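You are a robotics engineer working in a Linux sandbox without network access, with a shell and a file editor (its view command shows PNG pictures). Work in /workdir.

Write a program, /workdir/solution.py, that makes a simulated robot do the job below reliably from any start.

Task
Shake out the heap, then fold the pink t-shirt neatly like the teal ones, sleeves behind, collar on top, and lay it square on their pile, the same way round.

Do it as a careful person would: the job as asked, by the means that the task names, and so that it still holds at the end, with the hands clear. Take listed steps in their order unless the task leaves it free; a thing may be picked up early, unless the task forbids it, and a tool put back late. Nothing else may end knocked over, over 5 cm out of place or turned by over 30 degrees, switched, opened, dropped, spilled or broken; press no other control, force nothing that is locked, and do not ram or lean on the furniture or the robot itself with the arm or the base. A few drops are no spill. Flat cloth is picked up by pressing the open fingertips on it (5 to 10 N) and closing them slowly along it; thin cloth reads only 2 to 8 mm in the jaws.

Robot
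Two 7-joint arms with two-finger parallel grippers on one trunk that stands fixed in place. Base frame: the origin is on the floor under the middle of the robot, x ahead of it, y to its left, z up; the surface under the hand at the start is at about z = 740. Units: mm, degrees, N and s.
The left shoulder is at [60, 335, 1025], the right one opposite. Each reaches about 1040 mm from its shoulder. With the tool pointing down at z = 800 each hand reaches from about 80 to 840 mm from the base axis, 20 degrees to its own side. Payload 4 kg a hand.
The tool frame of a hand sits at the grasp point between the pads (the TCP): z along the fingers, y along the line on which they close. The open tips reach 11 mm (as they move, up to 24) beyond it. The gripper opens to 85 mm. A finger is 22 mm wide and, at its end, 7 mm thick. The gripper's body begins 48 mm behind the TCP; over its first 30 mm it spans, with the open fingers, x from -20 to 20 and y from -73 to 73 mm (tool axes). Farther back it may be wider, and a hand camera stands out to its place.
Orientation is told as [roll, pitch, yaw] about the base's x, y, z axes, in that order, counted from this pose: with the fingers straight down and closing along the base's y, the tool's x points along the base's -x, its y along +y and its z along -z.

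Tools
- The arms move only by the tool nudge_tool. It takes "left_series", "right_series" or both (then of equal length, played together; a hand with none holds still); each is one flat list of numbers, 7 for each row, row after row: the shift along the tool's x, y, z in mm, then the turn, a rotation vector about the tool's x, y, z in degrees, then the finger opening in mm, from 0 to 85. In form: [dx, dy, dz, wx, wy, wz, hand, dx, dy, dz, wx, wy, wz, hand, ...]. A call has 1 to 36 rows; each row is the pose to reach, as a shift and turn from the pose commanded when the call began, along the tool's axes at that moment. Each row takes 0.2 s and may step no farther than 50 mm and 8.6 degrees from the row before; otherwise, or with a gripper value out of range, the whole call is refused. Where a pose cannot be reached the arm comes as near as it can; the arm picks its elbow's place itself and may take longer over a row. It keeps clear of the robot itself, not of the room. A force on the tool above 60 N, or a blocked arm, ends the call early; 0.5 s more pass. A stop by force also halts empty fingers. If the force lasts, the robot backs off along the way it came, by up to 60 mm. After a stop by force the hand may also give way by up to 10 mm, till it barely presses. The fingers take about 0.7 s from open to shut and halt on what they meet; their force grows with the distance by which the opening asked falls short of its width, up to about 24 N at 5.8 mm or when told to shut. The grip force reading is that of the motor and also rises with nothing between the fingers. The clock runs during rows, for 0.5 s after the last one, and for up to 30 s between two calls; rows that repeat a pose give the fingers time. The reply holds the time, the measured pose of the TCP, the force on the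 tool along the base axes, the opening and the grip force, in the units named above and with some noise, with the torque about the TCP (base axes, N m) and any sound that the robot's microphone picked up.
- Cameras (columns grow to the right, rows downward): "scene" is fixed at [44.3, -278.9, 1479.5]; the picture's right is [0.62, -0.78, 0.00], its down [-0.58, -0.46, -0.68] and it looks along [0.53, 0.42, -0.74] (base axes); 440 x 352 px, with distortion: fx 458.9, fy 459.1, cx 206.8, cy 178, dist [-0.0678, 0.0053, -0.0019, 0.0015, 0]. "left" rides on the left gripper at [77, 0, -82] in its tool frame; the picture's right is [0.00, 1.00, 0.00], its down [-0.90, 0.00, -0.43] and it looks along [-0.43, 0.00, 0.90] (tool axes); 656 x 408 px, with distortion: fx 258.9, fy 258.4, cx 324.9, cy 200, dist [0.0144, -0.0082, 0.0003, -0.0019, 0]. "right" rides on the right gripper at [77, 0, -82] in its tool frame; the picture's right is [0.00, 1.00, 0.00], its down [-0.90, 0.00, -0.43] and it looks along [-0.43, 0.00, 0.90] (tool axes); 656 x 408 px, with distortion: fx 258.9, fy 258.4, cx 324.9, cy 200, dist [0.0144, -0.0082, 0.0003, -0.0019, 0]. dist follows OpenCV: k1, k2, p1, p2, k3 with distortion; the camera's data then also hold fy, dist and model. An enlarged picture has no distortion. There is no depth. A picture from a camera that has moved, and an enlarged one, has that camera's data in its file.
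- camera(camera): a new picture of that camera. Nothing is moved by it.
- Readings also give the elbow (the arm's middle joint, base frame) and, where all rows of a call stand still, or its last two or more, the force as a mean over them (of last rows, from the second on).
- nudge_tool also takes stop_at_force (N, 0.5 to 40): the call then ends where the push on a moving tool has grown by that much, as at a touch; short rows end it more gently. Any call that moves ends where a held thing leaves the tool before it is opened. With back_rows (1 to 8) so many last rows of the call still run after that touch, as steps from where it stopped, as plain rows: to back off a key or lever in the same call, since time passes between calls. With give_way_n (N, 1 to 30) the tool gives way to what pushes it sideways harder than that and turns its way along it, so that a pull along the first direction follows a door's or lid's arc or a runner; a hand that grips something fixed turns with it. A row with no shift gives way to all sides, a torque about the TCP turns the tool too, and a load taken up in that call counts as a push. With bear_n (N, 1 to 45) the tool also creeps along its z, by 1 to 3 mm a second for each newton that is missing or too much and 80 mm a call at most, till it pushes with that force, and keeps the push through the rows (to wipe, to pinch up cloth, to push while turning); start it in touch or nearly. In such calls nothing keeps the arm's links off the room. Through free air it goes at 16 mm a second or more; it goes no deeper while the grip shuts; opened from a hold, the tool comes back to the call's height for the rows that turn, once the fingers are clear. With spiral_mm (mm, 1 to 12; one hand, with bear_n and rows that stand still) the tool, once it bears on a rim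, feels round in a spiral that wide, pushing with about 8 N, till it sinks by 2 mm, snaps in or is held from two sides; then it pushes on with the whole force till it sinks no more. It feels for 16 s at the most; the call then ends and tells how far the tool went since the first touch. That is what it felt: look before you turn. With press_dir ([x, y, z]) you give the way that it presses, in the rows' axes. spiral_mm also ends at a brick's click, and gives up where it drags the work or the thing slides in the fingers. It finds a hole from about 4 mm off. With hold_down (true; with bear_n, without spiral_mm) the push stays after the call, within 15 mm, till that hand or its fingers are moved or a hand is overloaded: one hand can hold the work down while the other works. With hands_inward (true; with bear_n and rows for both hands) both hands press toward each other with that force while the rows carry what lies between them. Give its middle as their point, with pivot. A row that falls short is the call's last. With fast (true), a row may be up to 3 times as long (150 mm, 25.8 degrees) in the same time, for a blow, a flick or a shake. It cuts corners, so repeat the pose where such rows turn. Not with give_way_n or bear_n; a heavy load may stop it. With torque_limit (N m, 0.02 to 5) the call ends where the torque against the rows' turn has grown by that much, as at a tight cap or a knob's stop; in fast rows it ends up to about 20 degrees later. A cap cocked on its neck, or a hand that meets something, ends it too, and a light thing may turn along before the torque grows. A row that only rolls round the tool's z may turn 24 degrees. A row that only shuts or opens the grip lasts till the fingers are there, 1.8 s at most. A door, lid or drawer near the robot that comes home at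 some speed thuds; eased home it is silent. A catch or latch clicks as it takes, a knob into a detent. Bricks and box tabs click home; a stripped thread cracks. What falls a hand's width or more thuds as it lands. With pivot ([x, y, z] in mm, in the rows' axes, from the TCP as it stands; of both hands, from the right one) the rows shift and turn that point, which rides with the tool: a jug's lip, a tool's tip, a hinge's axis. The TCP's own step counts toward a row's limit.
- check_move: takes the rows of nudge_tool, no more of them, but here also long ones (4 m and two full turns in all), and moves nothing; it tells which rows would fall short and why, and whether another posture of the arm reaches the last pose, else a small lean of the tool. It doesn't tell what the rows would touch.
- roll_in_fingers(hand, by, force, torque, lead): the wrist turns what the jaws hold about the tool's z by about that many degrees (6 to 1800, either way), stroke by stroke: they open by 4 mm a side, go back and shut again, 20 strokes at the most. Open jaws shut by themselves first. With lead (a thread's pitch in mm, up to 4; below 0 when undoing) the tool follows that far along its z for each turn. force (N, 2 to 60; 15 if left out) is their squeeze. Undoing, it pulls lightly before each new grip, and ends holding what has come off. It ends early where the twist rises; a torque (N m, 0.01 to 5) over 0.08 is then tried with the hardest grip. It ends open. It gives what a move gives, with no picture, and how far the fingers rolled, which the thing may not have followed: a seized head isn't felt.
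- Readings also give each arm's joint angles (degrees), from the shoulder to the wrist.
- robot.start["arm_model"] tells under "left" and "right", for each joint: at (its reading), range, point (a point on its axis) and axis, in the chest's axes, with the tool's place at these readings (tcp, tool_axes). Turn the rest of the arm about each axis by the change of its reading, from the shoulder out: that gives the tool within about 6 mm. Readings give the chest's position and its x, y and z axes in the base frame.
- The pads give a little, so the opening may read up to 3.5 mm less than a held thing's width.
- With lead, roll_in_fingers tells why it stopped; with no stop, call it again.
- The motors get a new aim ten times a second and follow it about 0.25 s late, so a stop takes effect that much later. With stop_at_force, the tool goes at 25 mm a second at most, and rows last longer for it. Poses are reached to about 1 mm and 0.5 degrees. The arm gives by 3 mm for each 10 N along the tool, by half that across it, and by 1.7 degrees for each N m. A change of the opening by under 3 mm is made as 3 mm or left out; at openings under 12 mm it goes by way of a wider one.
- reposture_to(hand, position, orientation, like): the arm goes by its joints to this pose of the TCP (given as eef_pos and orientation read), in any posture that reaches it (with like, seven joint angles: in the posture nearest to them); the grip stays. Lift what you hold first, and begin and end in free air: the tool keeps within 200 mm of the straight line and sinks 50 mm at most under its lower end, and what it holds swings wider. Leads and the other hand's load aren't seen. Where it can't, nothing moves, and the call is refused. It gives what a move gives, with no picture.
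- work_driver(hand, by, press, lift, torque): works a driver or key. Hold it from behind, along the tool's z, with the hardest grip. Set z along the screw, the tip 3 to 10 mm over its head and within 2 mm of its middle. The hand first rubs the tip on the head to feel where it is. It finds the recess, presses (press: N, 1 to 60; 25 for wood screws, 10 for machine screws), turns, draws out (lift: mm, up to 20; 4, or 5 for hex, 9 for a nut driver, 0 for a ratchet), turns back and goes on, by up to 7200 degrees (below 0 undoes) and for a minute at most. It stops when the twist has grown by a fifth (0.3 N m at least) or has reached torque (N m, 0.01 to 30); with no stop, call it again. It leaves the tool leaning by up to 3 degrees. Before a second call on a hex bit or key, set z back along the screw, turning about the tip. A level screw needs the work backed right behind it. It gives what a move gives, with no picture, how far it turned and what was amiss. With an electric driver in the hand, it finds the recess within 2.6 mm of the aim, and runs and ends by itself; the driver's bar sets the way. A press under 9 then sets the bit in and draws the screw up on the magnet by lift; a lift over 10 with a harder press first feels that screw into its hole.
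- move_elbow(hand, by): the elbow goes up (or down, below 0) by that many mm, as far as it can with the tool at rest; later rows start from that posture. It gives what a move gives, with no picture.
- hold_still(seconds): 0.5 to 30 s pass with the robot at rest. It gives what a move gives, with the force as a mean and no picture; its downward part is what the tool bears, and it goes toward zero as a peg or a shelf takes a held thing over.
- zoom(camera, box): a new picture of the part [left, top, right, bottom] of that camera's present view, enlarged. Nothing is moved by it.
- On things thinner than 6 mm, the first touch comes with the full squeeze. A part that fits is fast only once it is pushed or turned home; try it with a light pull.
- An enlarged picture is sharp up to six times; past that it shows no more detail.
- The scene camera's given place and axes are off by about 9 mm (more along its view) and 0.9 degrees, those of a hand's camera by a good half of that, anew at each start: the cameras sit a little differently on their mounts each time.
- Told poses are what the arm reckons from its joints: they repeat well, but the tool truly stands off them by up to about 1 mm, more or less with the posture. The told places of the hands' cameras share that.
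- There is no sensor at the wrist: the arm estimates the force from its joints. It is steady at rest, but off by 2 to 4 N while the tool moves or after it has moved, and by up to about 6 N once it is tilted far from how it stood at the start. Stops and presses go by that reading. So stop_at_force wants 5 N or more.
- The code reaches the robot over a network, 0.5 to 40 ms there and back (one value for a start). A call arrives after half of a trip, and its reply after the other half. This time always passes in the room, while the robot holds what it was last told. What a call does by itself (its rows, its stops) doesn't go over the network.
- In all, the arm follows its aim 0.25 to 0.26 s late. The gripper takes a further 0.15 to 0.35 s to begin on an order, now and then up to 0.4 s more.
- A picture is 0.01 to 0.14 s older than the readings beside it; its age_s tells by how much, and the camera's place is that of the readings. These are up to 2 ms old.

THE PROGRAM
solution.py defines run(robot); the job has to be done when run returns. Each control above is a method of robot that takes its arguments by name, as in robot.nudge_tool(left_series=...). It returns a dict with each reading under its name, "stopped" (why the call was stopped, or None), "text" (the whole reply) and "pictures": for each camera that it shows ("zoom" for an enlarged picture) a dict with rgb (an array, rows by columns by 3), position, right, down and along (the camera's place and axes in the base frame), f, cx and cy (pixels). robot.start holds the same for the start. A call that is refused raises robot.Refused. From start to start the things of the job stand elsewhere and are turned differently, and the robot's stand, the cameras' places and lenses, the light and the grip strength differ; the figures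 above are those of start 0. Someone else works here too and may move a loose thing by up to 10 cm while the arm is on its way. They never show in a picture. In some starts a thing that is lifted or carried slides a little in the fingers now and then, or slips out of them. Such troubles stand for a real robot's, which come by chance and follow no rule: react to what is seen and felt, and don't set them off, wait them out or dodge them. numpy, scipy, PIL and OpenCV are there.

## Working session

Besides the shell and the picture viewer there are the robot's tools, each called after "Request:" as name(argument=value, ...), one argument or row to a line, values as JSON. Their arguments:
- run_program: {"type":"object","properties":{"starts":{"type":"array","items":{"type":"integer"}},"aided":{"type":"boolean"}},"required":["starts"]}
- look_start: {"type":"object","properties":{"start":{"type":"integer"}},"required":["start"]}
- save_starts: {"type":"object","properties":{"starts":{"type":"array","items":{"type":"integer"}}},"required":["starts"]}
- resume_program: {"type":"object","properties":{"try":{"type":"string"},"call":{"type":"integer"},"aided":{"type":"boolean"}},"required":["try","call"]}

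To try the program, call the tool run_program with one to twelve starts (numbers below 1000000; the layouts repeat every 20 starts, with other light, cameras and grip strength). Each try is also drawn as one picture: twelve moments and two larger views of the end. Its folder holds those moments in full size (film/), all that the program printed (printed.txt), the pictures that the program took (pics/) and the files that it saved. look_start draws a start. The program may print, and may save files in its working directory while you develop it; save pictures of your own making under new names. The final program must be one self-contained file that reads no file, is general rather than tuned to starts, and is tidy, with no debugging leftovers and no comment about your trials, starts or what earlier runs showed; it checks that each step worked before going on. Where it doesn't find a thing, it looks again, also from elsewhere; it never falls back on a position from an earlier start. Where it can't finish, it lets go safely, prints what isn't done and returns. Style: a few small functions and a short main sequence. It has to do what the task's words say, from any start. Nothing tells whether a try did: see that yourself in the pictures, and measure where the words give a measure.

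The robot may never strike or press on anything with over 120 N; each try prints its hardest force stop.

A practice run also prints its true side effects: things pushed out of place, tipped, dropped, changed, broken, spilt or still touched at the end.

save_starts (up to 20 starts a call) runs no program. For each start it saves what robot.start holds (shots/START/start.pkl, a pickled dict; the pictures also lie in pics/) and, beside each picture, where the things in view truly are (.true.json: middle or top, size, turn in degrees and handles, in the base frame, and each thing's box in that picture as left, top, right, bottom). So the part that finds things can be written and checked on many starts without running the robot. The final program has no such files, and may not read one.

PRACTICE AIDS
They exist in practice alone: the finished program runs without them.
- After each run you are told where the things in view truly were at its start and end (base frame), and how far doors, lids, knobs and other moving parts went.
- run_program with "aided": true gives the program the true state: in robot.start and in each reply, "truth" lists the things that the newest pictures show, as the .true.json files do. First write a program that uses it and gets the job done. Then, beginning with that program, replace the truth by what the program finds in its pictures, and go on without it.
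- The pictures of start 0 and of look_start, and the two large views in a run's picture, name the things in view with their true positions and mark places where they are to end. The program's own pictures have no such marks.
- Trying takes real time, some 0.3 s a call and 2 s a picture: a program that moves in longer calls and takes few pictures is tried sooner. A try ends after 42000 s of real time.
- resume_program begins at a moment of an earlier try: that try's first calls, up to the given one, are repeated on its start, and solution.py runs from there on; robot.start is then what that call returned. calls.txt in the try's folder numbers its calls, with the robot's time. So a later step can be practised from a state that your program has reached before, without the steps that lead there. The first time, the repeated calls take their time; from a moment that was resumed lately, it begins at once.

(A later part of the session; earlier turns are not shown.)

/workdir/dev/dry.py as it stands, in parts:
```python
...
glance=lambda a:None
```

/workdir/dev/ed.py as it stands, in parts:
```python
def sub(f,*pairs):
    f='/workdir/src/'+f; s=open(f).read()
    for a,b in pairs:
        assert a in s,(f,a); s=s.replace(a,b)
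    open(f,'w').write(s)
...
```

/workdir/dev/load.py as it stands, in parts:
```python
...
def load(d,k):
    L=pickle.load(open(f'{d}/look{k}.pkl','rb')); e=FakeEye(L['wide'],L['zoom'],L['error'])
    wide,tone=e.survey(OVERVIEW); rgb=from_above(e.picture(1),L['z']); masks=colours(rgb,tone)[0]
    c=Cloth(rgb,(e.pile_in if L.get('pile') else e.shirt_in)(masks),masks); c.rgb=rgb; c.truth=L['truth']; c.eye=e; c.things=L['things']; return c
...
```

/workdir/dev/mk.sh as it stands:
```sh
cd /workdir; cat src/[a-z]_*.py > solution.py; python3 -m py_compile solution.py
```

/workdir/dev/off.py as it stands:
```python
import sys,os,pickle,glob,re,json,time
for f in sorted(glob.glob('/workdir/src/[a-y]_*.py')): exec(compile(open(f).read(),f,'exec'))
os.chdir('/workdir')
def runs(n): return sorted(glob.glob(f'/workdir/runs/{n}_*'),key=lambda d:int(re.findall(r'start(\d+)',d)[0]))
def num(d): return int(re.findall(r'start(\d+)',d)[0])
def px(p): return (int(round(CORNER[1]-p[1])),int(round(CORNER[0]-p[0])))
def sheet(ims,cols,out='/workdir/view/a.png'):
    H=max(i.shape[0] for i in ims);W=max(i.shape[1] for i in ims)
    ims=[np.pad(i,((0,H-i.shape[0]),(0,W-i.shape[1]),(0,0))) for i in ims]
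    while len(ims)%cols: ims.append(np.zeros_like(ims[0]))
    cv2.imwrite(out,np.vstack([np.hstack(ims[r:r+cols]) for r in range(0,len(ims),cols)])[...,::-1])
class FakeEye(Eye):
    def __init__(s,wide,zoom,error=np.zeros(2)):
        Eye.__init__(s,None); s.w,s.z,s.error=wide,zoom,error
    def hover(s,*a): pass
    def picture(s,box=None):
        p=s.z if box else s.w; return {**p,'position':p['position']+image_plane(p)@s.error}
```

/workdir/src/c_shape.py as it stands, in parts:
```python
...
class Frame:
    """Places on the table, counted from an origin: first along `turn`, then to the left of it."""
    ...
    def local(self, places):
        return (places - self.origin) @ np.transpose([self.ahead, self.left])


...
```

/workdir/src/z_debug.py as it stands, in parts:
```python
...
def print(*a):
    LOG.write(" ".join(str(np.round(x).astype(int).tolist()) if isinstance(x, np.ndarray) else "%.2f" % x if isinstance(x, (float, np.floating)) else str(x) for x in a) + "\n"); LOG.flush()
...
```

```bash
cd /workdir && cat src/f_fold.py src/g_main.py src/z_debug.py
```

```text
# ---------------------------------------------------------------- folding and stacking

def turn_over(arms, moves):
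    """Carries the held edge over a peak and lets it slide out; moves is {hand: (shift, height at the end, tilt of the jaws)}."""
    keys = [{} for _ in range(19)]
    for h, (shift, height, tilt) in moves.items():
        (yaw, pitch, roll), length, way = arms.pose[h][3:6], norm(shift), np.append(unit(shift), 0)
        tip, last_roll = arms.pose[h][:3] + 24 * arms.axes[h][:, 2], -tilt * np.sign(arms.axes[h][:, 1] @ way)
        swing, peak = wrapped(2 * (yaw + 90 - heading(shift))) / 2, max(length / 2, 68)
        path = [(peak * t ** 1.4, (peak - 4) * t, 0, t) for t in np.linspace(0, 1, 7)[1:]]
        path += [(peak + (length - peak) * t, peak - 4 + (height + 4 - peak) * t, 0, 1) for t in np.linspace(0, 1, 7)[1:]]
        path += [(length + on, height + up, 22, 1) for on, up in ((0.5, 1), (1, 2), (3, 4), (16, 14), (32, 42), (30, 72))]
        for key, (on, up, grip, turned) in zip(keys, path + [(length / 3, 120, 22, 0)]):
            angles = dict(yaw=yaw - 1.6 * swing * min(on / length, 1), pitch=pitch, roll=roll + turned * (last_roll - roll))
            p = tip + on * way + [0, 0, up] - 24 * rot(**angles)[:, 2]
            key[h] = at(p, p[2], grip=grip, **angles)
    try:
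        arms.go(*keys[:12], step=49)
    except NoRoom:
        arms.go(*[{h: keys[11][h]} for h in moves])
    peek(arms)
    with suppress(NoRoom):
        arms.go(*keys[12:], step=49)


def fold_side(arms, eye, cloth, frame, side, crease, height):
    """Folds one side with its sleeve onto the back; crease is its distance from the middle, at the hem and at the sleeve."""
    outward, tip = side * frame.left, sleeve_tip(cloth, frame, side)
    near, far = HANDS if outward[1] > 0 else HANDS[::-1]
    edges = {far: (55, to_edge(cloth, frame((55, 0)), outward) - 22), near: (tip[0], tip[1] - 24)}
    grips = with_stances(eye, {h: (frame((along, side * out)), outward) for h, (along, out) in edges.items()}, 42, 72, 270)
    scoop(arms, grips, 42)
    extra = {far: 5, near: norm(tip - SLEEVE_TIP) / 2}
    shifts = {h: (2 * (aim - abs(frame.local(grips[h][0])[1])) - extra[h]) * outward for h, aim in zip((far, near), crease)}
    turn_over(arms, {far: (shifts[far], 15, 20), near: (shifts[near], height, 0)})


def check_sides(eye, frame, folded, width, slack):
    """Looks at the shirt again and checks its creases; gives its view, its frame and how far out each crease strays."""
    cloth = eye.shirt(frame((300, 0)))
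    points = np.array([p for p in pattern(*BODY) if all(side * p[1] < width / 2 - 15 for side in folded)])
    frame, misfit = fit_outline(cloth.depth, points, [frame])
    strays = [np.array([to_edge(cloth, frame((along, 0)), side * frame.left) for along in range(30, 390, 25)]) - width / 2
              for side in folded]
    print("NOTE sides", misfit, np.ravel(strays) + width / 2)
    if misfit > 0.45 or any(abs(stray + 4).max() > 22 + slack for stray in strays):
        raise Setback("a side did not fold straight")
    return cloth, frame, [np.array([stray[:5].mean(), stray[-6:].mean()]) for stray in strays]


def side_by_side(frame, along, half_width, stance):
    """Two grips on the near edge of the cloth in a frame; stance is {hand: (yaw in that frame, pitch)}."""
    return {h: (frame((along, SIDE[h] * half_width)), -frame.ahead, frame.turn + yaw, pitch) for h, (yaw, pitch) in stance.items()}


def across_strip(cloth, frame, along):
    """The middle of the folded strip at `along`, and half of its width there."""
    left, right = (to_edge(cloth, frame((along, 0)), side * frame.left) for side in (1, -1))
    return frame((along, (left - right) / 2)), (left + right) / 2


def fold_in_half(arms, cloth, frame):
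    """Lays the shoulders on the hem, which brings the collar on top; gives the frame at the packet's middle."""
    along = 200 + to_edge(cloth, frame((200, 0)), frame.ahead) - 44
    (shoulders, half_width), (hem, _) = across_strip(cloth, frame, along), across_strip(cloth, frame, 30)
    turn = wrapped(frame.turn + 180)
    scoop(arms, side_by_side(Frame(shoulders, turn), 0, half_width - 23, dict(left=(270, -8), right=(-270, -8))), 62, 4)
    turn_over(arms, {h: (hem - 22 * frame.ahead - shoulders, 18, 0) for h in HANDS})
    return Frame(hem + 55 * frame.ahead, turn)


def check_packet(cloth, turn, size, leeway):
    """Checks that the folded shirt is square, face up and of the given size; gives the frame at its middle and its size."""
    box, own_size = box_of(cloth, turn)
    print("NOTE packet", box.origin, box.turn, own_size, size, sticking_out(cloth, box, own_size), cloth.area / own_size.prod())
    if (not cloth.face_up or any(abs(own_size - size) > leeway) or cloth.area < 0.89 * own_size.prod()
            or sticking_out(cloth, box, own_size) > 0.65 * np.min(leeway)):
        raise Setback("the shirt is not folded neatly")
    return box, own_size


def fold(arms, eye, cloth, frame, size, slack):
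    """Folds the flat shirt to the given size, the second side making up for the first; gives the packet's frame."""
    folded, strays = [], []
    for _ in range(6):
        try:
            if len(folded) == 2:
                return fold_in_half(arms, cloth, frame)
            side, height = (-1, 24) if folded else (1, 18)
            fold_side(arms, eye, cloth, frame, side, np.full(2, size[1] / 2) - 0.6 * sum(strays), height)
            folded.append(side)
        except Missed as why:
            print("While folding:", why)
            put_down(arms, eye)
        cloth, frame, strays = check_sides(eye, frame, folded, size[1], slack)
    raise Setback("the jaws keep missing the shirt")


def carry_packet(arms, box, length, level, goal, goal_level):
    """Lifts the folded shirt by its fold and draws it down, collar trailing, with its middle at `goal`."""
    def over(frame, ahead, z):
        return {h: at(frame(held[h] + (ahead, 0)), z, yaw=frame.turn + stance[h][0], roll=0) for h in HANDS}

    stance = dict(left=(270, -8), right=(-90, 36))
    scoop(arms, side_by_side(box, 42 - length / 2, 58, stance), 70, 8, level)
    peek(arms)
    held = {h: box.local(arms.pose[h][:2]) for h in HANDS}
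    arms.go(*[over(box, ahead, level + z) for ahead, z in ((20, 120), (70, 200), (110, 280))])
    arms.go(over(goal, 235, PILE_TOP + 235))
    glance(arms)
    arms.go(*[over(goal, ahead, goal_level + z) for ahead, z in ((220, 195), (130, 170), (55, 115), (12, 62), (0, 43))])
    peek(arms)
    let_go(arms, HANDS, -goal.ahead, 35)


def stack(arms, eye, packet, pile, size, slack):
    """Lays the folded shirt square on the pile; where it comes to lie askew, takes it off and tries again."""
    for tries_left in (2, 1, 0):
        pile, _ = box_of(eye.pile(pile.origin), pile.turn)
        packet, own_size = check_packet(eye.shirt(packet.origin, TABLE + 12), packet.turn, size, np.add((28, 19), slack))
        try:
            carry_packet(arms, packet, own_size[0], TABLE, pile, PILE_TOP)
        except Missed as why:
            print("While stacking:", why)
            put_down(arms, eye)
            continue
        placed, own_size = check_packet(eye.shirt(pile.origin, PILE_TOP + 10), pile.turn, size, 19 + slack)
        corners = pile.local(placed(mirrored([(1, 1), (-1, 1)]) * own_size / 2))
        print("NOTE placed", pile.origin, pile.turn, pile.local(placed.origin), placed.turn - pile.turn, abs(abs(corners) - size / 2).max(), eye.pile_shows)
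        if abs(abs(corners) - size / 2).max() < 20 + slack and not eye.pile_shows:
            return
        if tries_left:
            packet = Frame((540, packet.origin[1]), packet.turn)
            carry_packet(arms, placed, own_size[0], PILE_TOP + 3, packet, TABLE)
    raise Setback("the shirt does not lie square on the pile")


def run(robot):
    arms = Arms(robot)
    eye, pile = Eye(arms), None
    for slack in (0, 0, 1, 2, 4):
        try:
            if pile is None:
                eye.calibrate()
                pile, size = box_of(eye.pile(OVERVIEW + [0, 330]), 0)
                size += SHADED_RIM
            cloth, frame = shake_out(arms, eye)
            packet = fold(arms, eye, cloth, frame, size, slack)
            stack(arms, eye, packet, pile, size, slack)
            print("Done: the shirt lies folded on the pile.")
            return
        except Setback as why:
            print("Setback:", why)
            put_down(arms, eye)
    print("Not done: the shirt does not lie neatly folded on the pile.")


import time, pickle
LOG = open("log.txt", "w")
def print(*a):
    LOG.write(" ".join(str(np.round(x).astype(int).tolist()) if isinstance(x, np.ndarray) else "%.2f" % x if isinstance(x, (float, np.floating)) else str(x) for x in a) + "\n"); LOG.flush()
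ints = lambda v: [int(round(x)) for x in v]


class Spy:
    def __init__(self, robot):
        self.r, self.start, self.Refused, self.clock, self.n = robot, robot.start, robot.Refused, robot.start["clock"], 0
        self.truth, self.pics, self.things = None, {}, {}
        self.note(robot.start)

    def note(self, r):
        for t in r.get("truth", []):
            self.things[t["name"] + (str(int(t["centre"][2] > 770)) if "teal" in t["name"] else "")] = t
            if t["name"].startswith("pink"): self.truth = t

    def __getattr__(self, name):
        def call(**k):
            t0 = time.time(); self.n += 1
            try:
                r = getattr(self.r, name)(**k)
            except self.Refused as e:
                print("  #%d" % self.n, name, "REFUSED", str(e)[:200]); self.n -= 1; raise
            self.note(r)
            if name in ("camera", "zoom"): self.pics[name] = list(r["pictures"].values())[0]
            hs = [h for h in HANDS if h + "_series" in k or k.get("hand") == h]
            odd = [l[:170] for l in r["text"].split("\n") if "reach" in l or "sound" in l or "hear" in l]
            if hs:
                print("  #%d" % self.n, name[:3], "t%.0f+%.1f" % (r["clock"], r["clock"] - self.clock), "real%.0f" % (time.time() - t0), ("STOP " + r["stopped"][:110]) if r["stopped"] else "", *odd,
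                      *["%s%s w%.1f F%s e%d q7=%d" % (h[0], ints(r[h + "_eef_pos"]), r[h + "_gripper_width"], ints(r[h + "_ft_force"]), r[h + "_elbow"][1], r[h + "_joint angles"][6]) for h in hs])
            self.clock = r.get("clock", self.clock)
            return r
        return call


NLOOK = [0]
_find = Eye.find
def find(self, pick, spot, z):
    c = _find(self, pick, spot, z); spy = self.arms.robot; NLOOK[0] += 1; t = spy.truth
    pickle.dump(dict(wide=spy.pics["camera"], zoom=spy.pics["zoom"], error=self.error, truth=t, things=spy.things, z=z, pile=pick == self.pile_in,
                     taken=np.packbits(self.taken)), open("look%d.pkl" % NLOOK[0], "wb"))
    fix = lambda p: {**p, "position": p["position"] + image_plane(p) @ self.error}
    im, zm = from_above(fix(spy.pics["camera"]), z), from_above(fix(spy.pics["zoom"]), z)
    im = np.where(zm.min(-1, keepdims=True) > 12, zm, im)
    im = np.clip(im * (160 / np.median(im[c.mask].max(-1))), 0, 255).astype(np.uint8)
    im[abs(self.room) < 1.1] = (255, 0, 0)
    if t and spy.start.get("truth"):
        for k, p in enumerate(t["own_corners"] + [t["neck"]]):
            cv2.putText(im, "HhSsN"[k], (int(CORNER[1] - p[1]) - 7, int(CORNER[0] - p[0]) + 7), 0, 0.6, (255, 255, 0), 1)
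        cv2.putText(im, "%.2f" % t["lies_open"], (400, 160), 0, 1.0, (255, 255, 0), 2)
        print("LOOK", NLOOK[0], "area", c.area // 1000, "motif", c.motif.sum(), "open", t["lies_open"], [ints(p) for p in t["own_corners"] + [t["neck"]]], [ints(p[:2]) for p in t["corners"]], t["top_z"])
    else:
        print("LOOK", NLOOK[0], "area", c.area // 1000, "motif", c.motif.sum())
    SHOWN[:] = [im]; show([])
    return c
Eye.find = find
_take = take_hold
NHOLD, LIMIT = [0], 15
class Enough(Exception): pass
def take_hold(*a):
    NHOLD[0] += 1
    if NHOLD[0] > LIMIT: raise Enough
    h = _take(*a); print("HOLD", h); return h
_shake = shake_between_hands
def shake_between_hands(*a):
    w = _shake(*a); print("WIDTH x", w[0]); return w
SHOWN = []
def show(marks):
    im = SHOWN[0]
    for p, n in marks:
        a, b = (tuple(int(v) for v in (CORNER - q)[::-1]) for q in (p, p + 46 * n))
        cv2.line(im, a, b, (0, 255, 255), 3); cv2.circle(im, a, 5, (0, 255, 255), -1)
    cv2.imwrite("look%d.png" % NLOOK[0], im[100:760, 100:1120, ::-1])
_scoop = scoop
def scoop(arms, grips, *a, **k):
    print("SCOOP", *[x for h, g in grips.items() for x in (h, g[0], int(heading(g[1])), ints(g[2:]))])
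    if SHOWN: show([g[:2] for g in grips.values()])
    return _scoop(arms, grips, *a, **k)
_with = with_stances
def with_stances(eye, grips, *a):
    try:
        return _with(eye, grips, *a)
    except NoRoom:
        print("NOTE noroom", *[g[0] for g in grips.values()]); raise
_pluck = pluck
def pluck(arms, p):
    print("NOTE pluck", p); _pluck(arms, p)
NPEEK = [0]
def peek(arms):
    NPEEK[0] += 1
    ims = [cv2.resize(arms.robot.zoom(camera=h, box=[190, 130, 470, 340])["pictures"]["zoom"]["rgb"], (360, 270)) for h in HANDS]
    im = np.hstack(ims); cv2.imwrite("peek%d.png" % NPEEK[0], np.clip(im * (200 / np.percentile(im, 97)), 0, 255).astype(np.uint8)[..., ::-1])
def glance(arms):
    cv2.imwrite("glance%d.png" % NPEEK[0], arms.robot.camera(camera="scene")["pictures"]["scene"]["rgb"][..., ::-1])
_run = run
def run(robot):
    try:
        _run(Spy(robot))
    except Enough:
        print("NOTE enough")
    except Exception:
        import traceback; print(traceback.format_exc())
```

```bash
cd /workdir && python3 - <<'E'
exec(open('/workdir/dev/ed.py').read())
sub('f_fold.py',("    glance(arms)\n",""))
E
grep -n glance src/*.py; cat dev/ed.py; sh dev/mk.sh; python3 -c "import solution"; timeout 500 python3 dev/d2.py 028 2>&1 | tail -15; cat dev/st.py
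```

```text
src/z_debug.py:97:def glance(arms):
src/z_debug.py:98:    cv2.imwrite("glance%d.png" % NPEEK[0], arms.robot.camera(camera="scene")["pictures"]["scene"]["rgb"][..., ::-1])
def sub(f,*pairs):
    f='/workdir/src/'+f; s=open(f).read()
    for a,b in pairs:
        assert a in s,(f,a); s=s.replace(a,b)
    open(f,'w').write(s)
def cut(f,a,b,new):
    f='/workdir/src/'+f; s=open(f).read(); i=s.index(a); j=s.index(b) if b else len(s); open(f,'w').write(s[:i]+new+s[j:])
0: on ti on ti on sh he sh ti he sh sh ti ti he sh 
1: on ti he sh he he he ti sh sh sh sh sh sh he sh sh 
2: on ti he he sh sh he he he ti sh he he he ti sh 
3: on ti he he he ti he sh sh sh sh FLAT
4: on ti he sh sh sh FLAT
5: on ti sh sh sh sh sh he ti he sh sh sh FLAT
6: on ti he he he ti he he sh sh sh sh sh he sh sh he sh 
8: on ti ti he sh sh he he he sh sh FLAT
9: on ti he sh sh sh sh he sh sh sh sh he sh sh sh 
10: on sh he sh sh sh sh FLAT
11: on ti he he he sh he he ti ti ti on on on on on 
12: on sh he sh he he sh sh sh he sh FLAT
import sys,glob,re
for d in sorted(glob.glob(f'/workdir/runs/{sys.argv[1]}_*'),key=lambda d:int(d.split('start')[-1])):
    out=[]
    for l in open(d+'/log.txt'):
        l=l.strip()
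        if m:=re.match(r'LOOK (\d+) area (\d+) motif (\d+)(?: open ([\d.]+))?',l): out.append(f"|{m[1]}:{m[2]}{'u' if int(m[3])>300 else ''}")
        elif l.startswith('HOLD'): out.append(l[5:7])
        elif l.startswith('WIDTH'): out.append(str(int(float(l.split()[-1]))))
        elif l.startswith('NOTE sides'): v=eval(l[l.index('['):]); out.append(f'S{min(v)}-{max(v)}')
        elif l.startswith('NOTE packet'): v=re.findall(r'\[.*?\]',l); out.append('P'+v[1].replace(', ','x')[1:-1]+','+','.join(l.split()[-2:]))
        elif l.startswith('NOTE placed'): out.append('@'+l[l.rindex('['):].replace(', ',','))
        elif l.startswith('NOTE noroom'): out.append('nr') if out[-1]!='nr' else 0
        elif l.startswith('NOTE'): out.append(l[5:11])
        elif l.startswith(('While','Setback','Done','Not done')) or 'Error' in l: out.append('<'+re.sub(r'While (shaking out|letting go): |Setback: |stopped in |the ','',l)[:60]+'>')
    print(d.split('start')[-1]+':',' '.join(out))
```

Request:
run_program(
  starts=[0,1,2,9,10,11,12,13,14,15,16,17],
  aided=true,
)

```text
start 0: the program ran to its end; ended at 719 s after 279 calls; force stops 0; side effects: none; picture: runs/030_start0/film.png
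truly, at the start (base frame, mm): pink t-shirt middle [443.0, 0.0, 768.0], its own corners (two of the hem, then the upper outer ends) [[466.0, -62.0, 742.0], [518.0, 13.0, 742.0], [522.0, 54.0, 741.0], [403.0, -85.0, 741.0]], the middle of its top edge [401.0, 92.0, 742.0], 20% lying open; folded teal t-shirt middle [403.0, 333.0, 779.0], turned -85.0 degrees; folded teal t-shirt middle [415.0, 340.0, 758.0], turned -87.0 degrees; ironing pad middle [408.0, 338.0, 744.0], turned -86.0 degrees; washing tub middle [635.0, -333.0, 780.0], turned 172.0 degrees
truly, at the end (base frame, mm): pink t-shirt middle [532.0, -11.0, 746.0], its own corners (two of the hem, then the upper outer ends) [[713.0, 182.0, 746.0], [758.0, -105.0, 742.0], [454.0, -105.0, 741.0], [434.0, 90.0, 741.0]], the middle of its top edge [351.0, -46.0, 746.0], 81% lying open; washing tub middle [635.0, -333.0, 780.0], turned 172.0 degrees

start 1: the program ran to its end; ended at 740 s after 283 calls; force stops 0; side effects: none; picture: runs/030_start1/film.png
truly, at the start (base frame, mm): pink t-shirt middle [440.0, -101.0, 768.0], its own corners (two of the hem, then the upper outer ends) [[450.0, -165.0, 742.0], [517.0, -103.0, 742.0], [530.0, -64.0, 741.0], [384.0, -175.0, 741.0]], the middle of its top edge [418.0, -1.0, 742.0], 21% lying open; folded teal t-shirt middle [417.0, 257.0, 779.0], turned -84.0 degrees; folded teal t-shirt middle [429.0, 265.0, 758.0], turned -87.0 degrees; ironing pad middle [421.0, 262.0, 744.0], turned -86.0 degrees; washing tub middle [674.0, -431.0, 780.0], turned 176.0 degrees
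truly, at the end (base frame, mm): pink t-shirt middle [518.0, -85.0, 746.0], its own corners (two of the hem, then the upper outer ends) [[687.0, 114.0, 742.0], [745.0, -180.0, 750.0], [456.0, -209.0, 741.0], [369.0, 112.0, 743.0]], the middle of its top edge [337.0, -142.0, 746.0], 86% lying open; washing tub middle [674.0, -431.0, 780.0], turned 176.0 degrees

start 2: the program ran to its end; ended at 763 s after 307 calls; force stops 0; side effects: none; picture: runs/030_start2/film.png
truly, at the start (base frame, mm): pink t-shirt middle [533.0, -48.0, 768.0], its own corners (two of the hem, then the upper outer ends) [[493.0, -100.0, 742.0], [584.0, -105.0, 742.0], [620.0, -87.0, 741.0], [440.0, -58.0, 741.0]], the middle of its top edge [589.0, 37.0, 742.0], 20% lying open; folded teal t-shirt middle [461.0, 344.0, 779.0], turned -96.0 degrees; folded teal t-shirt middle [471.0, 342.0, 758.0], turned -98.0 degrees; ironing pad middle [466.0, 348.0, 744.0], turned -97.0 degrees
truly, at the end (base frame, mm): pink t-shirt middle [461.0, 349.0, 802.0], its own corners (two of the hem, then the upper outer ends) [[550.0, 362.0, 805.0], [551.0, 309.0, 805.0], [479.0, 361.0, 795.0], [505.0, 402.0, 799.0]], the middle of its top edge [565.0, 326.0, 794.0], 27% lying open

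start 9: the program ran to its end; ended at 910 s after 360 calls; force stops 0; side effects: none; picture: runs/030_start9/film.png
truly, at the start (base frame, mm): pink t-shirt middle [484.0, 19.0, 768.0], its own corners (two of the hem, then the upper outer ends) [[442.0, 69.0, 742.0], [417.0, -19.0, 742.0], [427.0, -58.0, 741.0], [493.0, 112.0, 741.0]], the middle of its top edge [555.0, -54.0, 742.0], 20% lying open; folded teal t-shirt middle [444.0, 331.0, 779.0], turned -120.0 degrees; folded teal t-shirt middle [453.0, 334.0, 758.0], turned -123.0 degrees; ironing pad middle [451.0, 333.0, 744.0], turned -122.0 degrees; washing tub middle [687.0, -342.0, 780.0], turned 178.0 degrees
truly, at the end (base frame, mm): pink t-shirt middle [447.0, 331.0, 802.0], its own corners (two of the hem, then the upper outer ends) [[539.0, 313.0, 799.0], [507.0, 266.0, 799.0], [520.0, 336.0, 803.0], [485.0, 320.0, 794.0]], the middle of its top edge [542.0, 277.0, 790.0], 27% lying open; washing tub middle [687.0, -342.0, 780.0], turned 178.0 degrees

start 10: the program ran to its end; ended at 586 s after 233 calls; force stops 0; side effects: none; picture: runs/030_start10/film.png
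truly, at the start (base frame, mm): pink t-shirt middle [429.0, -90.0, 768.0], its own corners (two of the hem, then the upper outer ends) [[364.0, -98.0, 742.0], [424.0, -167.0, 742.0], [463.0, -180.0, 741.0], [357.0, -31.0, 741.0]], the middle of its top edge [529.0, -71.0, 742.0], 20% lying open; folded teal t-shirt middle [431.0, 280.0, 779.0], turned -99.0 degrees; folded teal t-shirt middle [441.0, 277.0, 758.0], turned -101.0 degrees; ironing pad middle [437.0, 284.0, 744.0], turned -100.0 degrees; washing tub middle [683.0, -444.0, 780.0], turned 179.0 degrees
truly, at the end (base frame, mm): pink t-shirt middle [430.0, 279.0, 802.0], its own corners (two of the hem, then the upper outer ends) [[521.0, 298.0, 799.0], [518.0, 222.0, 803.0], [471.0, 307.0, 809.0], [478.0, 302.0, 797.0]], the middle of its top edge [535.0, 249.0, 791.0], 28% lying open; washing tub middle [683.0, -444.0, 780.0], turned 179.0 degrees

start 11: the program ran to its end; ended at 776 s after 298 calls; force stops 0; side effects: none; picture: runs/030_start11/film.png
truly, at the start (base frame, mm): pink t-shirt middle [536.0, -80.0, 768.0], its own corners (two of the hem, then the upper outer ends) [[502.0, -23.0, 742.0], [463.0, -106.0, 742.0], [466.0, -147.0, 741.0], [560.0, 10.0, 741.0]], the middle of its top edge [593.0, -164.0, 742.0], 20% lying open; folded teal t-shirt middle [497.0, 285.0, 779.0], turned -94.0 degrees; folded teal t-shirt middle [507.0, 284.0, 758.0], turned -97.0 degrees; ironing pad middle [503.0, 289.0, 744.0], turned -96.0 degrees
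truly, at the end (base frame, mm): pink t-shirt middle [525.0, -103.0, 744.0], its own corners (two of the hem, then the upper outer ends) [[746.0, 64.0, 750.0], [758.0, -252.0, 742.0], [429.0, -254.0, 745.0], [400.0, 123.0, 750.0]], the middle of its top edge [330.0, -115.0, 742.0], 95% lying open; washing tub middle [726.0, -444.0, 780.0], turned 175.0 degrees

start 12: the program ran to its end; ended at 749 s after 286 calls; force stops 0; side effects: none; picture: runs/030_start12/film.png
truly, at the start (base frame, mm): pink t-shirt middle [500.0, -94.0, 768.0], its own corners (two of the hem, then the upper outer ends) [[563.0, -113.0, 742.0], [535.0, -26.0, 742.0], [506.0, 2.0, 741.0], [542.0, -177.0, 741.0]], the middle of its top edge [401.0, -71.0, 742.0], 20% lying open; folded teal t-shirt middle [484.0, 264.0, 779.0], turned -79.0 degrees; folded teal t-shirt middle [495.0, 276.0, 758.0], turned -82.0 degrees; ironing pad middle [488.0, 270.0, 744.0], turned -81.0 degrees
truly, at the end (base frame, mm): pink t-shirt middle [474.0, -73.0, 750.0], its own corners (two of the hem, then the upper outer ends) [[642.0, -133.0, 746.0], [372.0, -161.0, 742.0], [263.0, -53.0, 741.0], [592.0, 1.0, 741.0]], the middle of its top edge [449.0, 80.0, 742.0], 62% lying open; washing tub middle [741.0, -437.0, 780.0], turned 170.0 degrees

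start 13: the program ran to its end; ended at 817 s after 333 calls; force stops 0; side effects: none; picture: runs/030_start13/film.png
truly, at the start (base frame, mm): pink t-shirt middle [481.0, -35.0, 768.0], its own corners (two of the hem, then the upper outer ends) [[420.0, -9.0, 742.0], [438.0, -99.0, 742.0], [465.0, -130.0, 741.0], [447.0, 52.0, 741.0]], the middle of its top edge [577.0, -68.0, 742.0], 20% lying open; folded teal t-shirt middle [404.0, 338.0, 779.0], turned -100.0 degrees; folded teal t-shirt middle [414.0, 335.0, 758.0], turned -102.0 degrees; ironing pad middle [410.0, 342.0, 744.0], turned -101.0 degrees; washing tub middle [707.0, -375.0, 780.0], turned -179.0 degrees
truly, at the end (base frame, mm): pink t-shirt middle [405.0, 343.0, 803.0], its own corners (two of the hem, then the upper outer ends) [[495.0, 357.0, 800.0], [496.0, 296.0, 796.0], [425.0, 364.0, 798.0], [452.0, 405.0, 805.0]], the middle of its top edge [511.0, 313.0, 793.0], 27% lying open; washing tub middle [707.0, -375.0, 780.0], turned -179.0 degrees

start 14: the program ran to its end; ended at 613 s after 251 calls; force stops 0; side effects: none; picture: runs/030_start14/film.png
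truly, at the start (base frame, mm): pink t-shirt middle [479.0, -41.0, 768.0], its own corners (two of the hem, then the upper outer ends) [[415.0, -53.0, 742.0], [480.0, -118.0, 742.0], [519.0, -129.0, 741.0], [403.0, 13.0, 741.0]], the middle of its top edge [578.0, -15.0, 742.0], 20% lying open; folded teal t-shirt middle [420.0, 350.0, 779.0], turned -88.0 degrees; folded teal t-shirt middle [430.0, 354.0, 758.0], turned -91.0 degrees; ironing pad middle [425.0, 355.0, 744.0], turned -90.0 degrees; washing tub middle [727.0, -384.0, 780.0], turned -174.0 degrees
truly, at the end (base frame, mm): pink t-shirt middle [423.0, 349.0, 803.0], its own corners (two of the hem, then the upper outer ends) [[505.0, 386.0, 806.0], [508.0, 321.0, 801.0], [440.0, 299.0, 798.0], [445.0, 414.0, 798.0]], the middle of its top edge [532.0, 351.0, 791.0], 28% lying open; washing tub middle [727.0, -384.0, 780.0], turned -174.0 degrees

start 15: the program ran to its end; ended at 669 s after 269 calls; force stops 0; side effects: none; picture: runs/030_start15/film.png
truly, at the start (base frame, mm): pink t-shirt middle [447.0, -48.0, 768.0], its own corners (two of the hem, then the upper outer ends) [[494.0, -94.0, 742.0], [509.0, -3.0, 742.0], [495.0, 35.0, 741.0], [448.0, -142.0, 741.0]], the middle of its top edge [369.0, 17.0, 742.0], 20% lying open; folded teal t-shirt middle [456.0, 294.0, 779.0], turned -123.0 degrees; folded teal t-shirt middle [464.0, 296.0, 758.0], turned -125.0 degrees; ironing pad middle [462.0, 295.0, 744.0], turned -124.0 degrees; washing tub middle [698.0, -401.0, 780.0], turned -180.0 degrees
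truly, at the end (base frame, mm): pink t-shirt middle [448.0, 309.0, 802.0], its own corners (two of the hem, then the upper outer ends) [[539.0, 282.0, 803.0], [497.0, 238.0, 799.0], [508.0, 293.0, 799.0], [509.0, 354.0, 799.0]], the middle of its top edge [530.0, 239.0, 790.0], 28% lying open; washing tub middle [698.0, -401.0, 780.0], turned -180.0 degrees

start 16: the program ran to its end; ended at 878 s after 359 calls; force stops 0; side effects: none; picture: runs/030_start16/film.png
truly, at the start (base frame, mm): pink t-shirt middle [430.0, -44.0, 768.0], its own corners (two of the hem, then the upper outer ends) [[373.0, -77.0, 742.0], [456.0, -117.0, 742.0], [496.0, -114.0, 741.0], [340.0, -19.0, 741.0]], the middle of its top edge [515.0, 13.0, 742.0], 20% lying open; folded teal t-shirt middle [411.0, 373.0, 779.0], turned -92.0 degrees; folded teal t-shirt middle [421.0, 374.0, 758.0], turned -95.0 degrees; ironing pad middle [416.0, 377.0, 744.0], turned -93.0 degrees; washing tub middle [683.0, -395.0, 780.0], turned -178.0 degrees
truly, at the end (base frame, mm): pink t-shirt middle [414.0, 370.0, 803.0], its own corners (two of the hem, then the upper outer ends) [[507.0, 393.0, 798.0], [502.0, 330.0, 805.0], [450.0, 348.0, 795.0], [449.0, 411.0, 799.0]], the middle of its top edge [524.0, 372.0, 795.0], 28% lying open; washing tub middle [683.0, -395.0, 780.0], turned -178.0 degrees

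start 17: the program ran to its end; ended at 718 s after 287 calls; force stops 0; side effects: none; picture: runs/030_start17/film.png
truly, at the start (base frame, mm): pink t-shirt middle [499.0, -33.0, 768.0], its own corners (two of the hem, then the upper outer ends) [[545.0, 13.0, 742.0], [455.0, 31.0, 742.0], [417.0, 18.0, 741.0], [592.0, -35.0, 741.0]], the middle of its top edge [431.0, -109.0, 742.0], 20% lying open; folded teal t-shirt middle [475.0, 361.0, 779.0], turned -108.0 degrees; folded teal t-shirt middle [484.0, 363.0, 758.0], turned -111.0 degrees; ironing pad middle [481.0, 364.0, 744.0], turned -109.0 degrees; washing tub middle [711.0, -373.0, 780.0], turned -178.0 degrees
truly, at the end (base frame, mm): pink t-shirt middle [476.0, 364.0, 803.0], its own corners (two of the hem, then the upper outer ends) [[563.0, 348.0, 804.0], [547.0, 326.0, 807.0], [522.0, 382.0, 810.0], [529.0, 391.0, 800.0]], the middle of its top edge [579.0, 337.0, 793.0], 26% lying open; washing tub middle [711.0, -373.0, 780.0], turned -178.0 degrees
```

```bash
cd /workdir && python3 dev/st.py 030
```

```text
0: |1:39 |2:30 on |3:62 ti 470 |4:55u on |5:52 ti 470 |6:113u nr ti 321 |7:126 he 295 |8:116u sh 206 |9:106 sh 242 |10:114 he 295 |11:135u sh 219 |12:127 sh 268 |13:132 sh 288 |14:138 sh 289 |15:137 he 295 |16:145u sh 219 |17:126 enough
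1: |1:39 |2:30 on |3:55 ti 417 |4:65 he 295 |5:106 he 264 |6:97u he 241 |7:101u on |8:65u ti 453 |9:83 ti 282 |10:97u he 268 |11:105u sh 212 |12:128 sh 260 |13:138 sh 266 |14:138 sh 268 |15:139 he 296 |16:141u sh 219 |17:134 enough
2: |1:37 |2:29 on |3:62 ti 470 |4:68 he 228 |5:85u ti 364 |6:129 he 221 |7:109u sh 214 |8:119 sh 268 |9:133 sh 338 |10:141 sh 358 |11:138 he 295 |12:138u sh 219 |13:136 sh 338 |14:149 |15:112 S84-93 |16:78 S84-103 |17:38 |18:39u P217x188,5.96,0.96 |19:39u P214x197,7.97,0.94 @[8,0] -0.50 15.40 False <Done: shirt lies folded on pile.>
9: |1:36 |2:28 on |3:55 ti 438 |4:56u ti 310 |5:102 tu 292 |6:78 he 295 |7:115u he 295 |8:128 tu 284 |9:90 he 295 |10:128u sh 219 |11:122 sh 308 |12:135 sh 338 |13:136 sh 338 |14:137 he 295 |15:137u sh 219 |16:129 sh 318 |17:142 |18:107 S81-87 |19:72 S73-106 |20:36 |21:37u P217x177,2.63,0.97 |22:37u P216x188,9.55,0.94 @[9,1] -2.00 16.41 False <Done: shirt lies folded on pile.>
10: |1:36 |2:28 on |3:58 ti 447 |4:80 he 295 |5:129u sh 219 |6:119 sh 268 |7:126 sh 298 |8:137 sh 358 |9:141 sh 358 |10:141 |11:109 S79-90 |12:77 S82-100 |13:36 |14:39u P214x189,3.86,0.97 |15:39u P213x191,3.06,0.97 @[8,-5] -2.50 17.80 False <Done: shirt lies folded on pile.>
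11: |1:38 |2:30 on |3:51u ti 445 |4:76u ti 319 |5:107 tu 302 |6:78 he 301 |7:111u he 279 |8:132 nr sh 219 |9:122u tu 299 |10:89 ti 310 |11:108 he 295 |12:134 <jaws closed on nothing> |13:134 tu 275 |14:80 he 295 |15:119u sh 223 |16:134 sh 343 |17:142 enough
12: |1:39 |2:30 on |3:53 ti 443 |4:86 he 295 |5:125u he 295 |6:122u sh 214 |7:108 he 295 |8:118u sh 224 |9:102 he 295 |10:130u sh 219 |11:115 sh 288 |12:134 sh 328 |13:131 sh 358 |14:136 he 301 |15:147u sh 219 |16:120 tu 272 |17:95 enough
13: |1:38 |2:29 on |3:51u on <shirt slipped from a hand> |4:51u on |5:55 ti 413 |6:72 he 273 |7:108u sh 214 |8:116 sh 260 |9:127 sh 310 |10:129 he 295 |11:123u sh 234 |12:115 he 295 |13:134u sh 219 |14:128 sh 288 |15:138 sh 358 |16:141 |17:112 S82-93 |18:78 S80-104 |19:38 |20:39u P219x188,3.66,0.97 |21:40u P219x193,5.31,0.95 @[10,-3] 0.50 15.64 False <Done: shirt lies folded on pile.>
14: |1:38 |2:30 on |3:54u ti 450 |4:78u ti 316 |5:126 he 295 |6:130u sh 220 |7:123 sh 288 |8:126 sh 328 |9:140 sh 358 |10:145 sh 358 |11:151 |12:117 S96-100 |13:82 S90-101 |14:38 |15:40u P217x191,2.45,0.98 |16:41u P218x198,6.65,0.96 @[10,-2] -0.50 16.57 False <Done: shirt lies folded on pile.>
15: |1:36 |2:28 on |3:54 sh 289 |4:83 he 200 |5:89u he 295 |6:121u sh 213 |7:112 he 295 |8:126u sh 219 |9:119 sh 263 |10:127 sh 329 |11:138 sh 358 |12:143 |13:110 S80-88 |14:77 S77-104 |15:36 |16:38u P217x188,7.55,0.95 |17:39u P213x196,11.50,0.94 @[10,-5] -2.00 19.96 False <Done: shirt lies folded on pile.>
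16: |1:38 |2:29 on |3:57 ti 470 |4:63u he 220 |5:75 he 210 |6:78 ti 408 |7:59u he 325 |8:60u he 309 |9:75u he 272 |10:97 on |11:64u ti 470 |12:97u sh 219 |13:135 sh 318 |14:140 sh 328 |15:142 sh 328 |16:145 sh 338 |17:144 |18:111 S85-88 |19:76 S84-99 |20:38 |21:38u P218x185,4.44,0.94 |22:40u P217x201,8.00,0.93 @[11,-3] 0.50 17.70 False <Done: shirt lies folded on pile.>
17: |1:36 |2:28 on |3:49u ti 445 |4:65 ti 351 |5:102 he 297 |6:123u he 304 |7:138u tu 276 |8:81 he 295 |9:135u sh 219 |10:131 sh 358 |11:142 sh 358 |12:143 sh 358 |13:144 |14:110 S81-93 |15:72 S76-95 |16:37 |17:36u P214x178,7.03,0.96 |18:36u P209x184,7.04,0.95 @[9,-2] -0.50 17.75 False <Done: shirt lies folded on pile.>
```

```bash
cd /workdir && cat dev/folds.py dev/seq.py dev/pk.py; ls runs/030_start2 | head -80
```

```text
# folds.py RUN [starts] : flat, side 1, side 2, packet, placed
exec(open('/workdir/dev/load.py').read())
import re
ims=[]; S=int(sys.argv[3]) if len(sys.argv)>3 else 235
for d in runs(sys.argv[1]):
    if len(sys.argv)>2 and sys.argv[2]!='all' and str(num(d)) not in sys.argv[2].split(','): continue
    seqs=[];k=0;cur=None
    for l in open(d+'/log.txt'):
        if m:=re.match(r'LOOK (\d+)',l): k=int(m[1])
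        elif l.startswith('HOLD'): cur=None
        elif l.startswith('NOTE sides'):
            if cur is None: cur=[k-1]; seqs.append(cur)
            cur.append(k)
        elif l.startswith('NOTE packet') and cur: cur.append(k)
    for ks in seqs:
        for i in range(5):
            if i>=len(ks): ims.append(np.zeros((S,S,3),np.uint8)); continue
            c=load(d,ks[i]); im=cv2.resize(crop(c,bright(c),250 if i<3 else 145),(S,S),interpolation=cv2.INTER_AREA)
            z=c.truth["top_z"] if c.truth else 0
            cv2.putText(im,f'{num(d)}:{ks[i]} z{z:.0f}',(2,13),0,.45,(255,255,255),1); ims.append(im)
sheet(ims,5)
# seq.py RUN starts first last scale
import sys,glob,re,cv2,numpy as np,os
run,starts,a,b,sc=sys.argv[1],sys.argv[2].split(','),int(sys.argv[3]),int(sys.argv[4]),float(sys.argv[5])
per=int(sys.argv[6]) if len(sys.argv)>6 else b-a+1
ims=[]
for s in starts:
    d=f'/workdir/runs/{run}_start{s}'; lab={}; k=0
    for l in open(d+'/log.txt'):
        if m:=re.match(r'LOOK (\d+)',l): k=int(m[1]); lab[k]=''
        elif l.startswith('HOLD'): lab[k]+=l[5:7]
        elif l.startswith('While'): lab[k]+='!'
    for k in range(a,b+1):
        f=f'{d}/look{k}.png'
        im=cv2.imread(f)[50:660,300:980] if os.path.exists(f) else np.zeros((610,680,3),np.uint8)
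        im=cv2.resize(im,None,fx=sc,fy=sc,interpolation=cv2.INTER_AREA); cv2.putText(im,f'{s}:{k} {lab.get(k,"")}',(2,12),0,.45,(255,255,255),1); ims.append(im)
while len(ims)%per: ims.append(np.zeros_like(ims[0]))
cv2.imwrite('/workdir/view/a.png',np.vstack([np.hstack(ims[i:i+per]) for i in range(0,len(ims),per)]))
exec(open('/workdir/dev/load.py').read())
import re
for d in runs(sys.argv[1]):
    k=0
    for l in open(d+'/log.txt'):
        if m:=re.match(r'LOOK (\d+)',l): k=int(m[1])
        if l.startswith('NOTE packet'):
            t=float(l.split(']')[1].split()[0]); c=load(d,k); b,s=box_of(c,t); print(num(d),k,s.round(),'%.1f %.3f'%(sticking_out(c,b,s),c.area/s.prod()))
    c=load(d,1); print('   pile',(box_of(c,0)[1]+SHADED_RIM).round())
calls.txt
film
film.png
log.txt
look1.pkl
look1.png
look10.pkl
look10.png
look11.pkl
look11.png
look12.pkl
look12.png
look13.pkl
look13.png
look14.pkl
look14.png
look15.pkl
look15.png
look16.pkl
look16.png
look17.pkl
look17.png
look18.pkl
look18.png
look19.pkl
look19.png
look2.pkl
look2.png
look3.pkl
look3.png
look4.pkl
look4.png
look5.pkl
look5.png
look6.pkl
look6.png
look7.pkl
look7.png
look8.pkl
look8.png
look9.pkl
look9.png
peek1.png
peek2.png
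peek3.png
peek4.png
peek5.png
pics
printed.txt
solution.py
```

```bash
cd /workdir && python3 dev/folds.py 030 all 235 && echo ok
```

```text
ok
```

View /workdir/view/a.png

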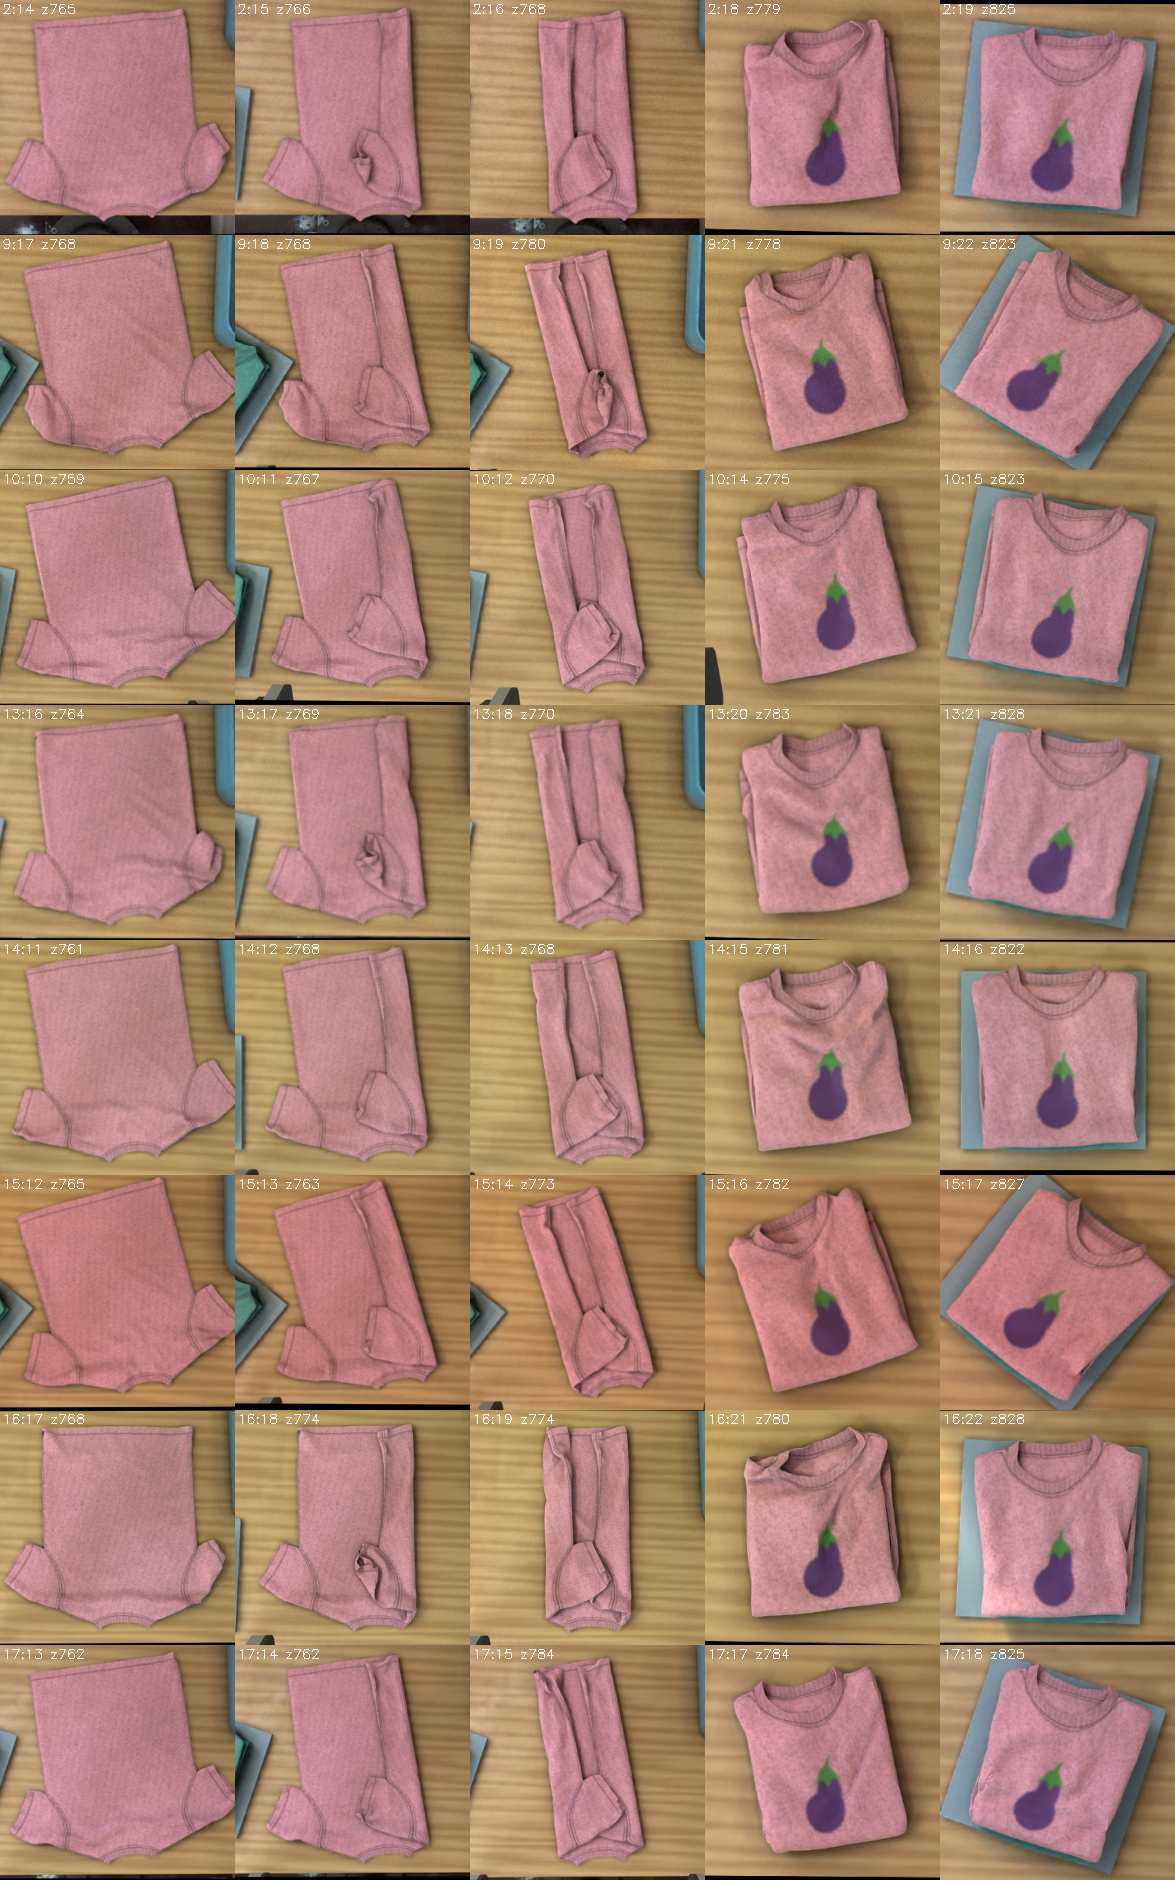

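```bash
cd /workdir && cat dev/load.py && cat > dev/tr.py <<'E'
# true placement of the packet in the top teal shirt's frame
exec(open('/workdir/dev/load.py').read())
import re,pickle
for d in runs(sys.argv[1]):
    k=0;last=None
    for l in open(d+'/log.txt'):
        if m:=re.match(r'LOOK (\d+)',l): k=int(m[1])
        if l.startswith('NOTE placed'): last=k; line=l.strip()
    if not last: continue
    p=pickle.load(open(f'{d}/look{last}.pkl','rb')); t=p['truth']; top=[v for k,v in p['things'].items() if k.endswith('1')][0]
    if len(sys.argv)>2: print(t,top)
    f=Frame(top['centre'][:2],top['turn_deg']+90 if 'turn_deg' in top else top['turn']+90)
    print(num(d),'mid',f.local(np.array(t['centre'][:2])).round(),'corners',f.local(np.array(t['corners'])[:,:2]).round().astype(int).tolist(),'neck',f.local(np.array(t['neck'][:2])).round(),line[11:])
E
python3 dev/tr.py 030 v | head -3; python3 dev/tr.py 030
```

```text
exec(open('/workdir/dev/off.py').read())
def load(d,k):
    L=pickle.load(open(f'{d}/look{k}.pkl','rb')); e=FakeEye(L['wide'],L['zoom'],L['error'])
    wide,tone=e.survey(OVERVIEW); rgb=from_above(e.picture(1),L['z']); masks=colours(rgb,tone)[0]
    c=Cloth(rgb,(e.pile_in if L.get('pile') else e.shirt_in)(masks),masks); c.rgb=rgb; c.truth=L['truth']; c.eye=e; c.things=L['things']; return c
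def crop(c,im,half=270):
    return window(im,c.centre,half)
def bright(c): return np.clip(c.rgb*(190/np.median(c.rgb[c.mask].max(-1))),0,255).astype(np.uint8)
def looks(run):
    for d in runs(run):
        for k in range(1,60):
            if os.path.exists(f'{d}/look{k}.pkl'): yield d,k
def cache(run):
    D={}
    for d,k in looks(run):
        c=load(d,k)
        D[run,num(d),k]=dict(rgb=cv2.imencode('.jpg',bright(c),[cv2.IMWRITE_JPEG_QUALITY,97])[1],**{n:np.packbits(getattr(c,n)) for n in ('mask','motif','leaf')},truth=c.truth)
    pickle.dump(D,open(f'/workdir/dev/d{run}.pkl','wb'))
def cached(*rs):
    for r in rs:
        for key,e in pickle.load(open(f'/workdir/dev/d{r}.pkl','rb')).items():
            sh=GRID.shape[:2]; un=lambda b:np.unpackbits(b)[:sh[0]*sh[1]].reshape(sh)>0
            rgb=cv2.imdecode(e['rgb'],1); c=Cloth(rgb,un(e['mask']),dict(purple=un(e['motif']),green=un(e['leaf']))); c.rgb=rgb; c.truth=e['truth']; yield key,c
{'name': 'pink t-shirt', 'centre': [461.0, 349.0, 802.0], 'corners': [[356.0, 270.0, 805.0], [554.0, 240.0, 809.0], [565.0, 433.0, 807.0], [377.0, 449.0, 807.0]], 'top_z': 825.0, 'own_corners': [[550.0, 362.0, 805.0], [551.0, 309.0, 805.0], [479.0, 361.0, 795.0], [505.0, 402.0, 799.0]], 'lies_open': 0.27, 'neck': [565.0, 326.0, 794.0]} {'name': 'folded teal t-shirt', 'centre': [460.0, 344.0, 779.0], 'size': [189.0, 229.0, 21.0], 'yaw': -96.0, 'tilt': 0, 'foot_top_z': [769.0, 790.0]}Traceback (most recent call last):
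  File "/workdir/dev/tr.py", line 12, in <module>
    f=Frame(top['centre'][:2],top['turn_deg']+90 if 'turn_deg' in top else top['turn']+90)
                                                                           ~~~^^^^^^^^
KeyError: 'turn'
Traceback (most recent call last):
  File "/workdir/dev/tr.py", line 12, in <module>
    f=Frame(top['centre'][:2],top['turn_deg']+90 if 'turn_deg' in top else top['turn']+90)
                                                                           ~~~^^^^^^^^
KeyError: 'turn'
```

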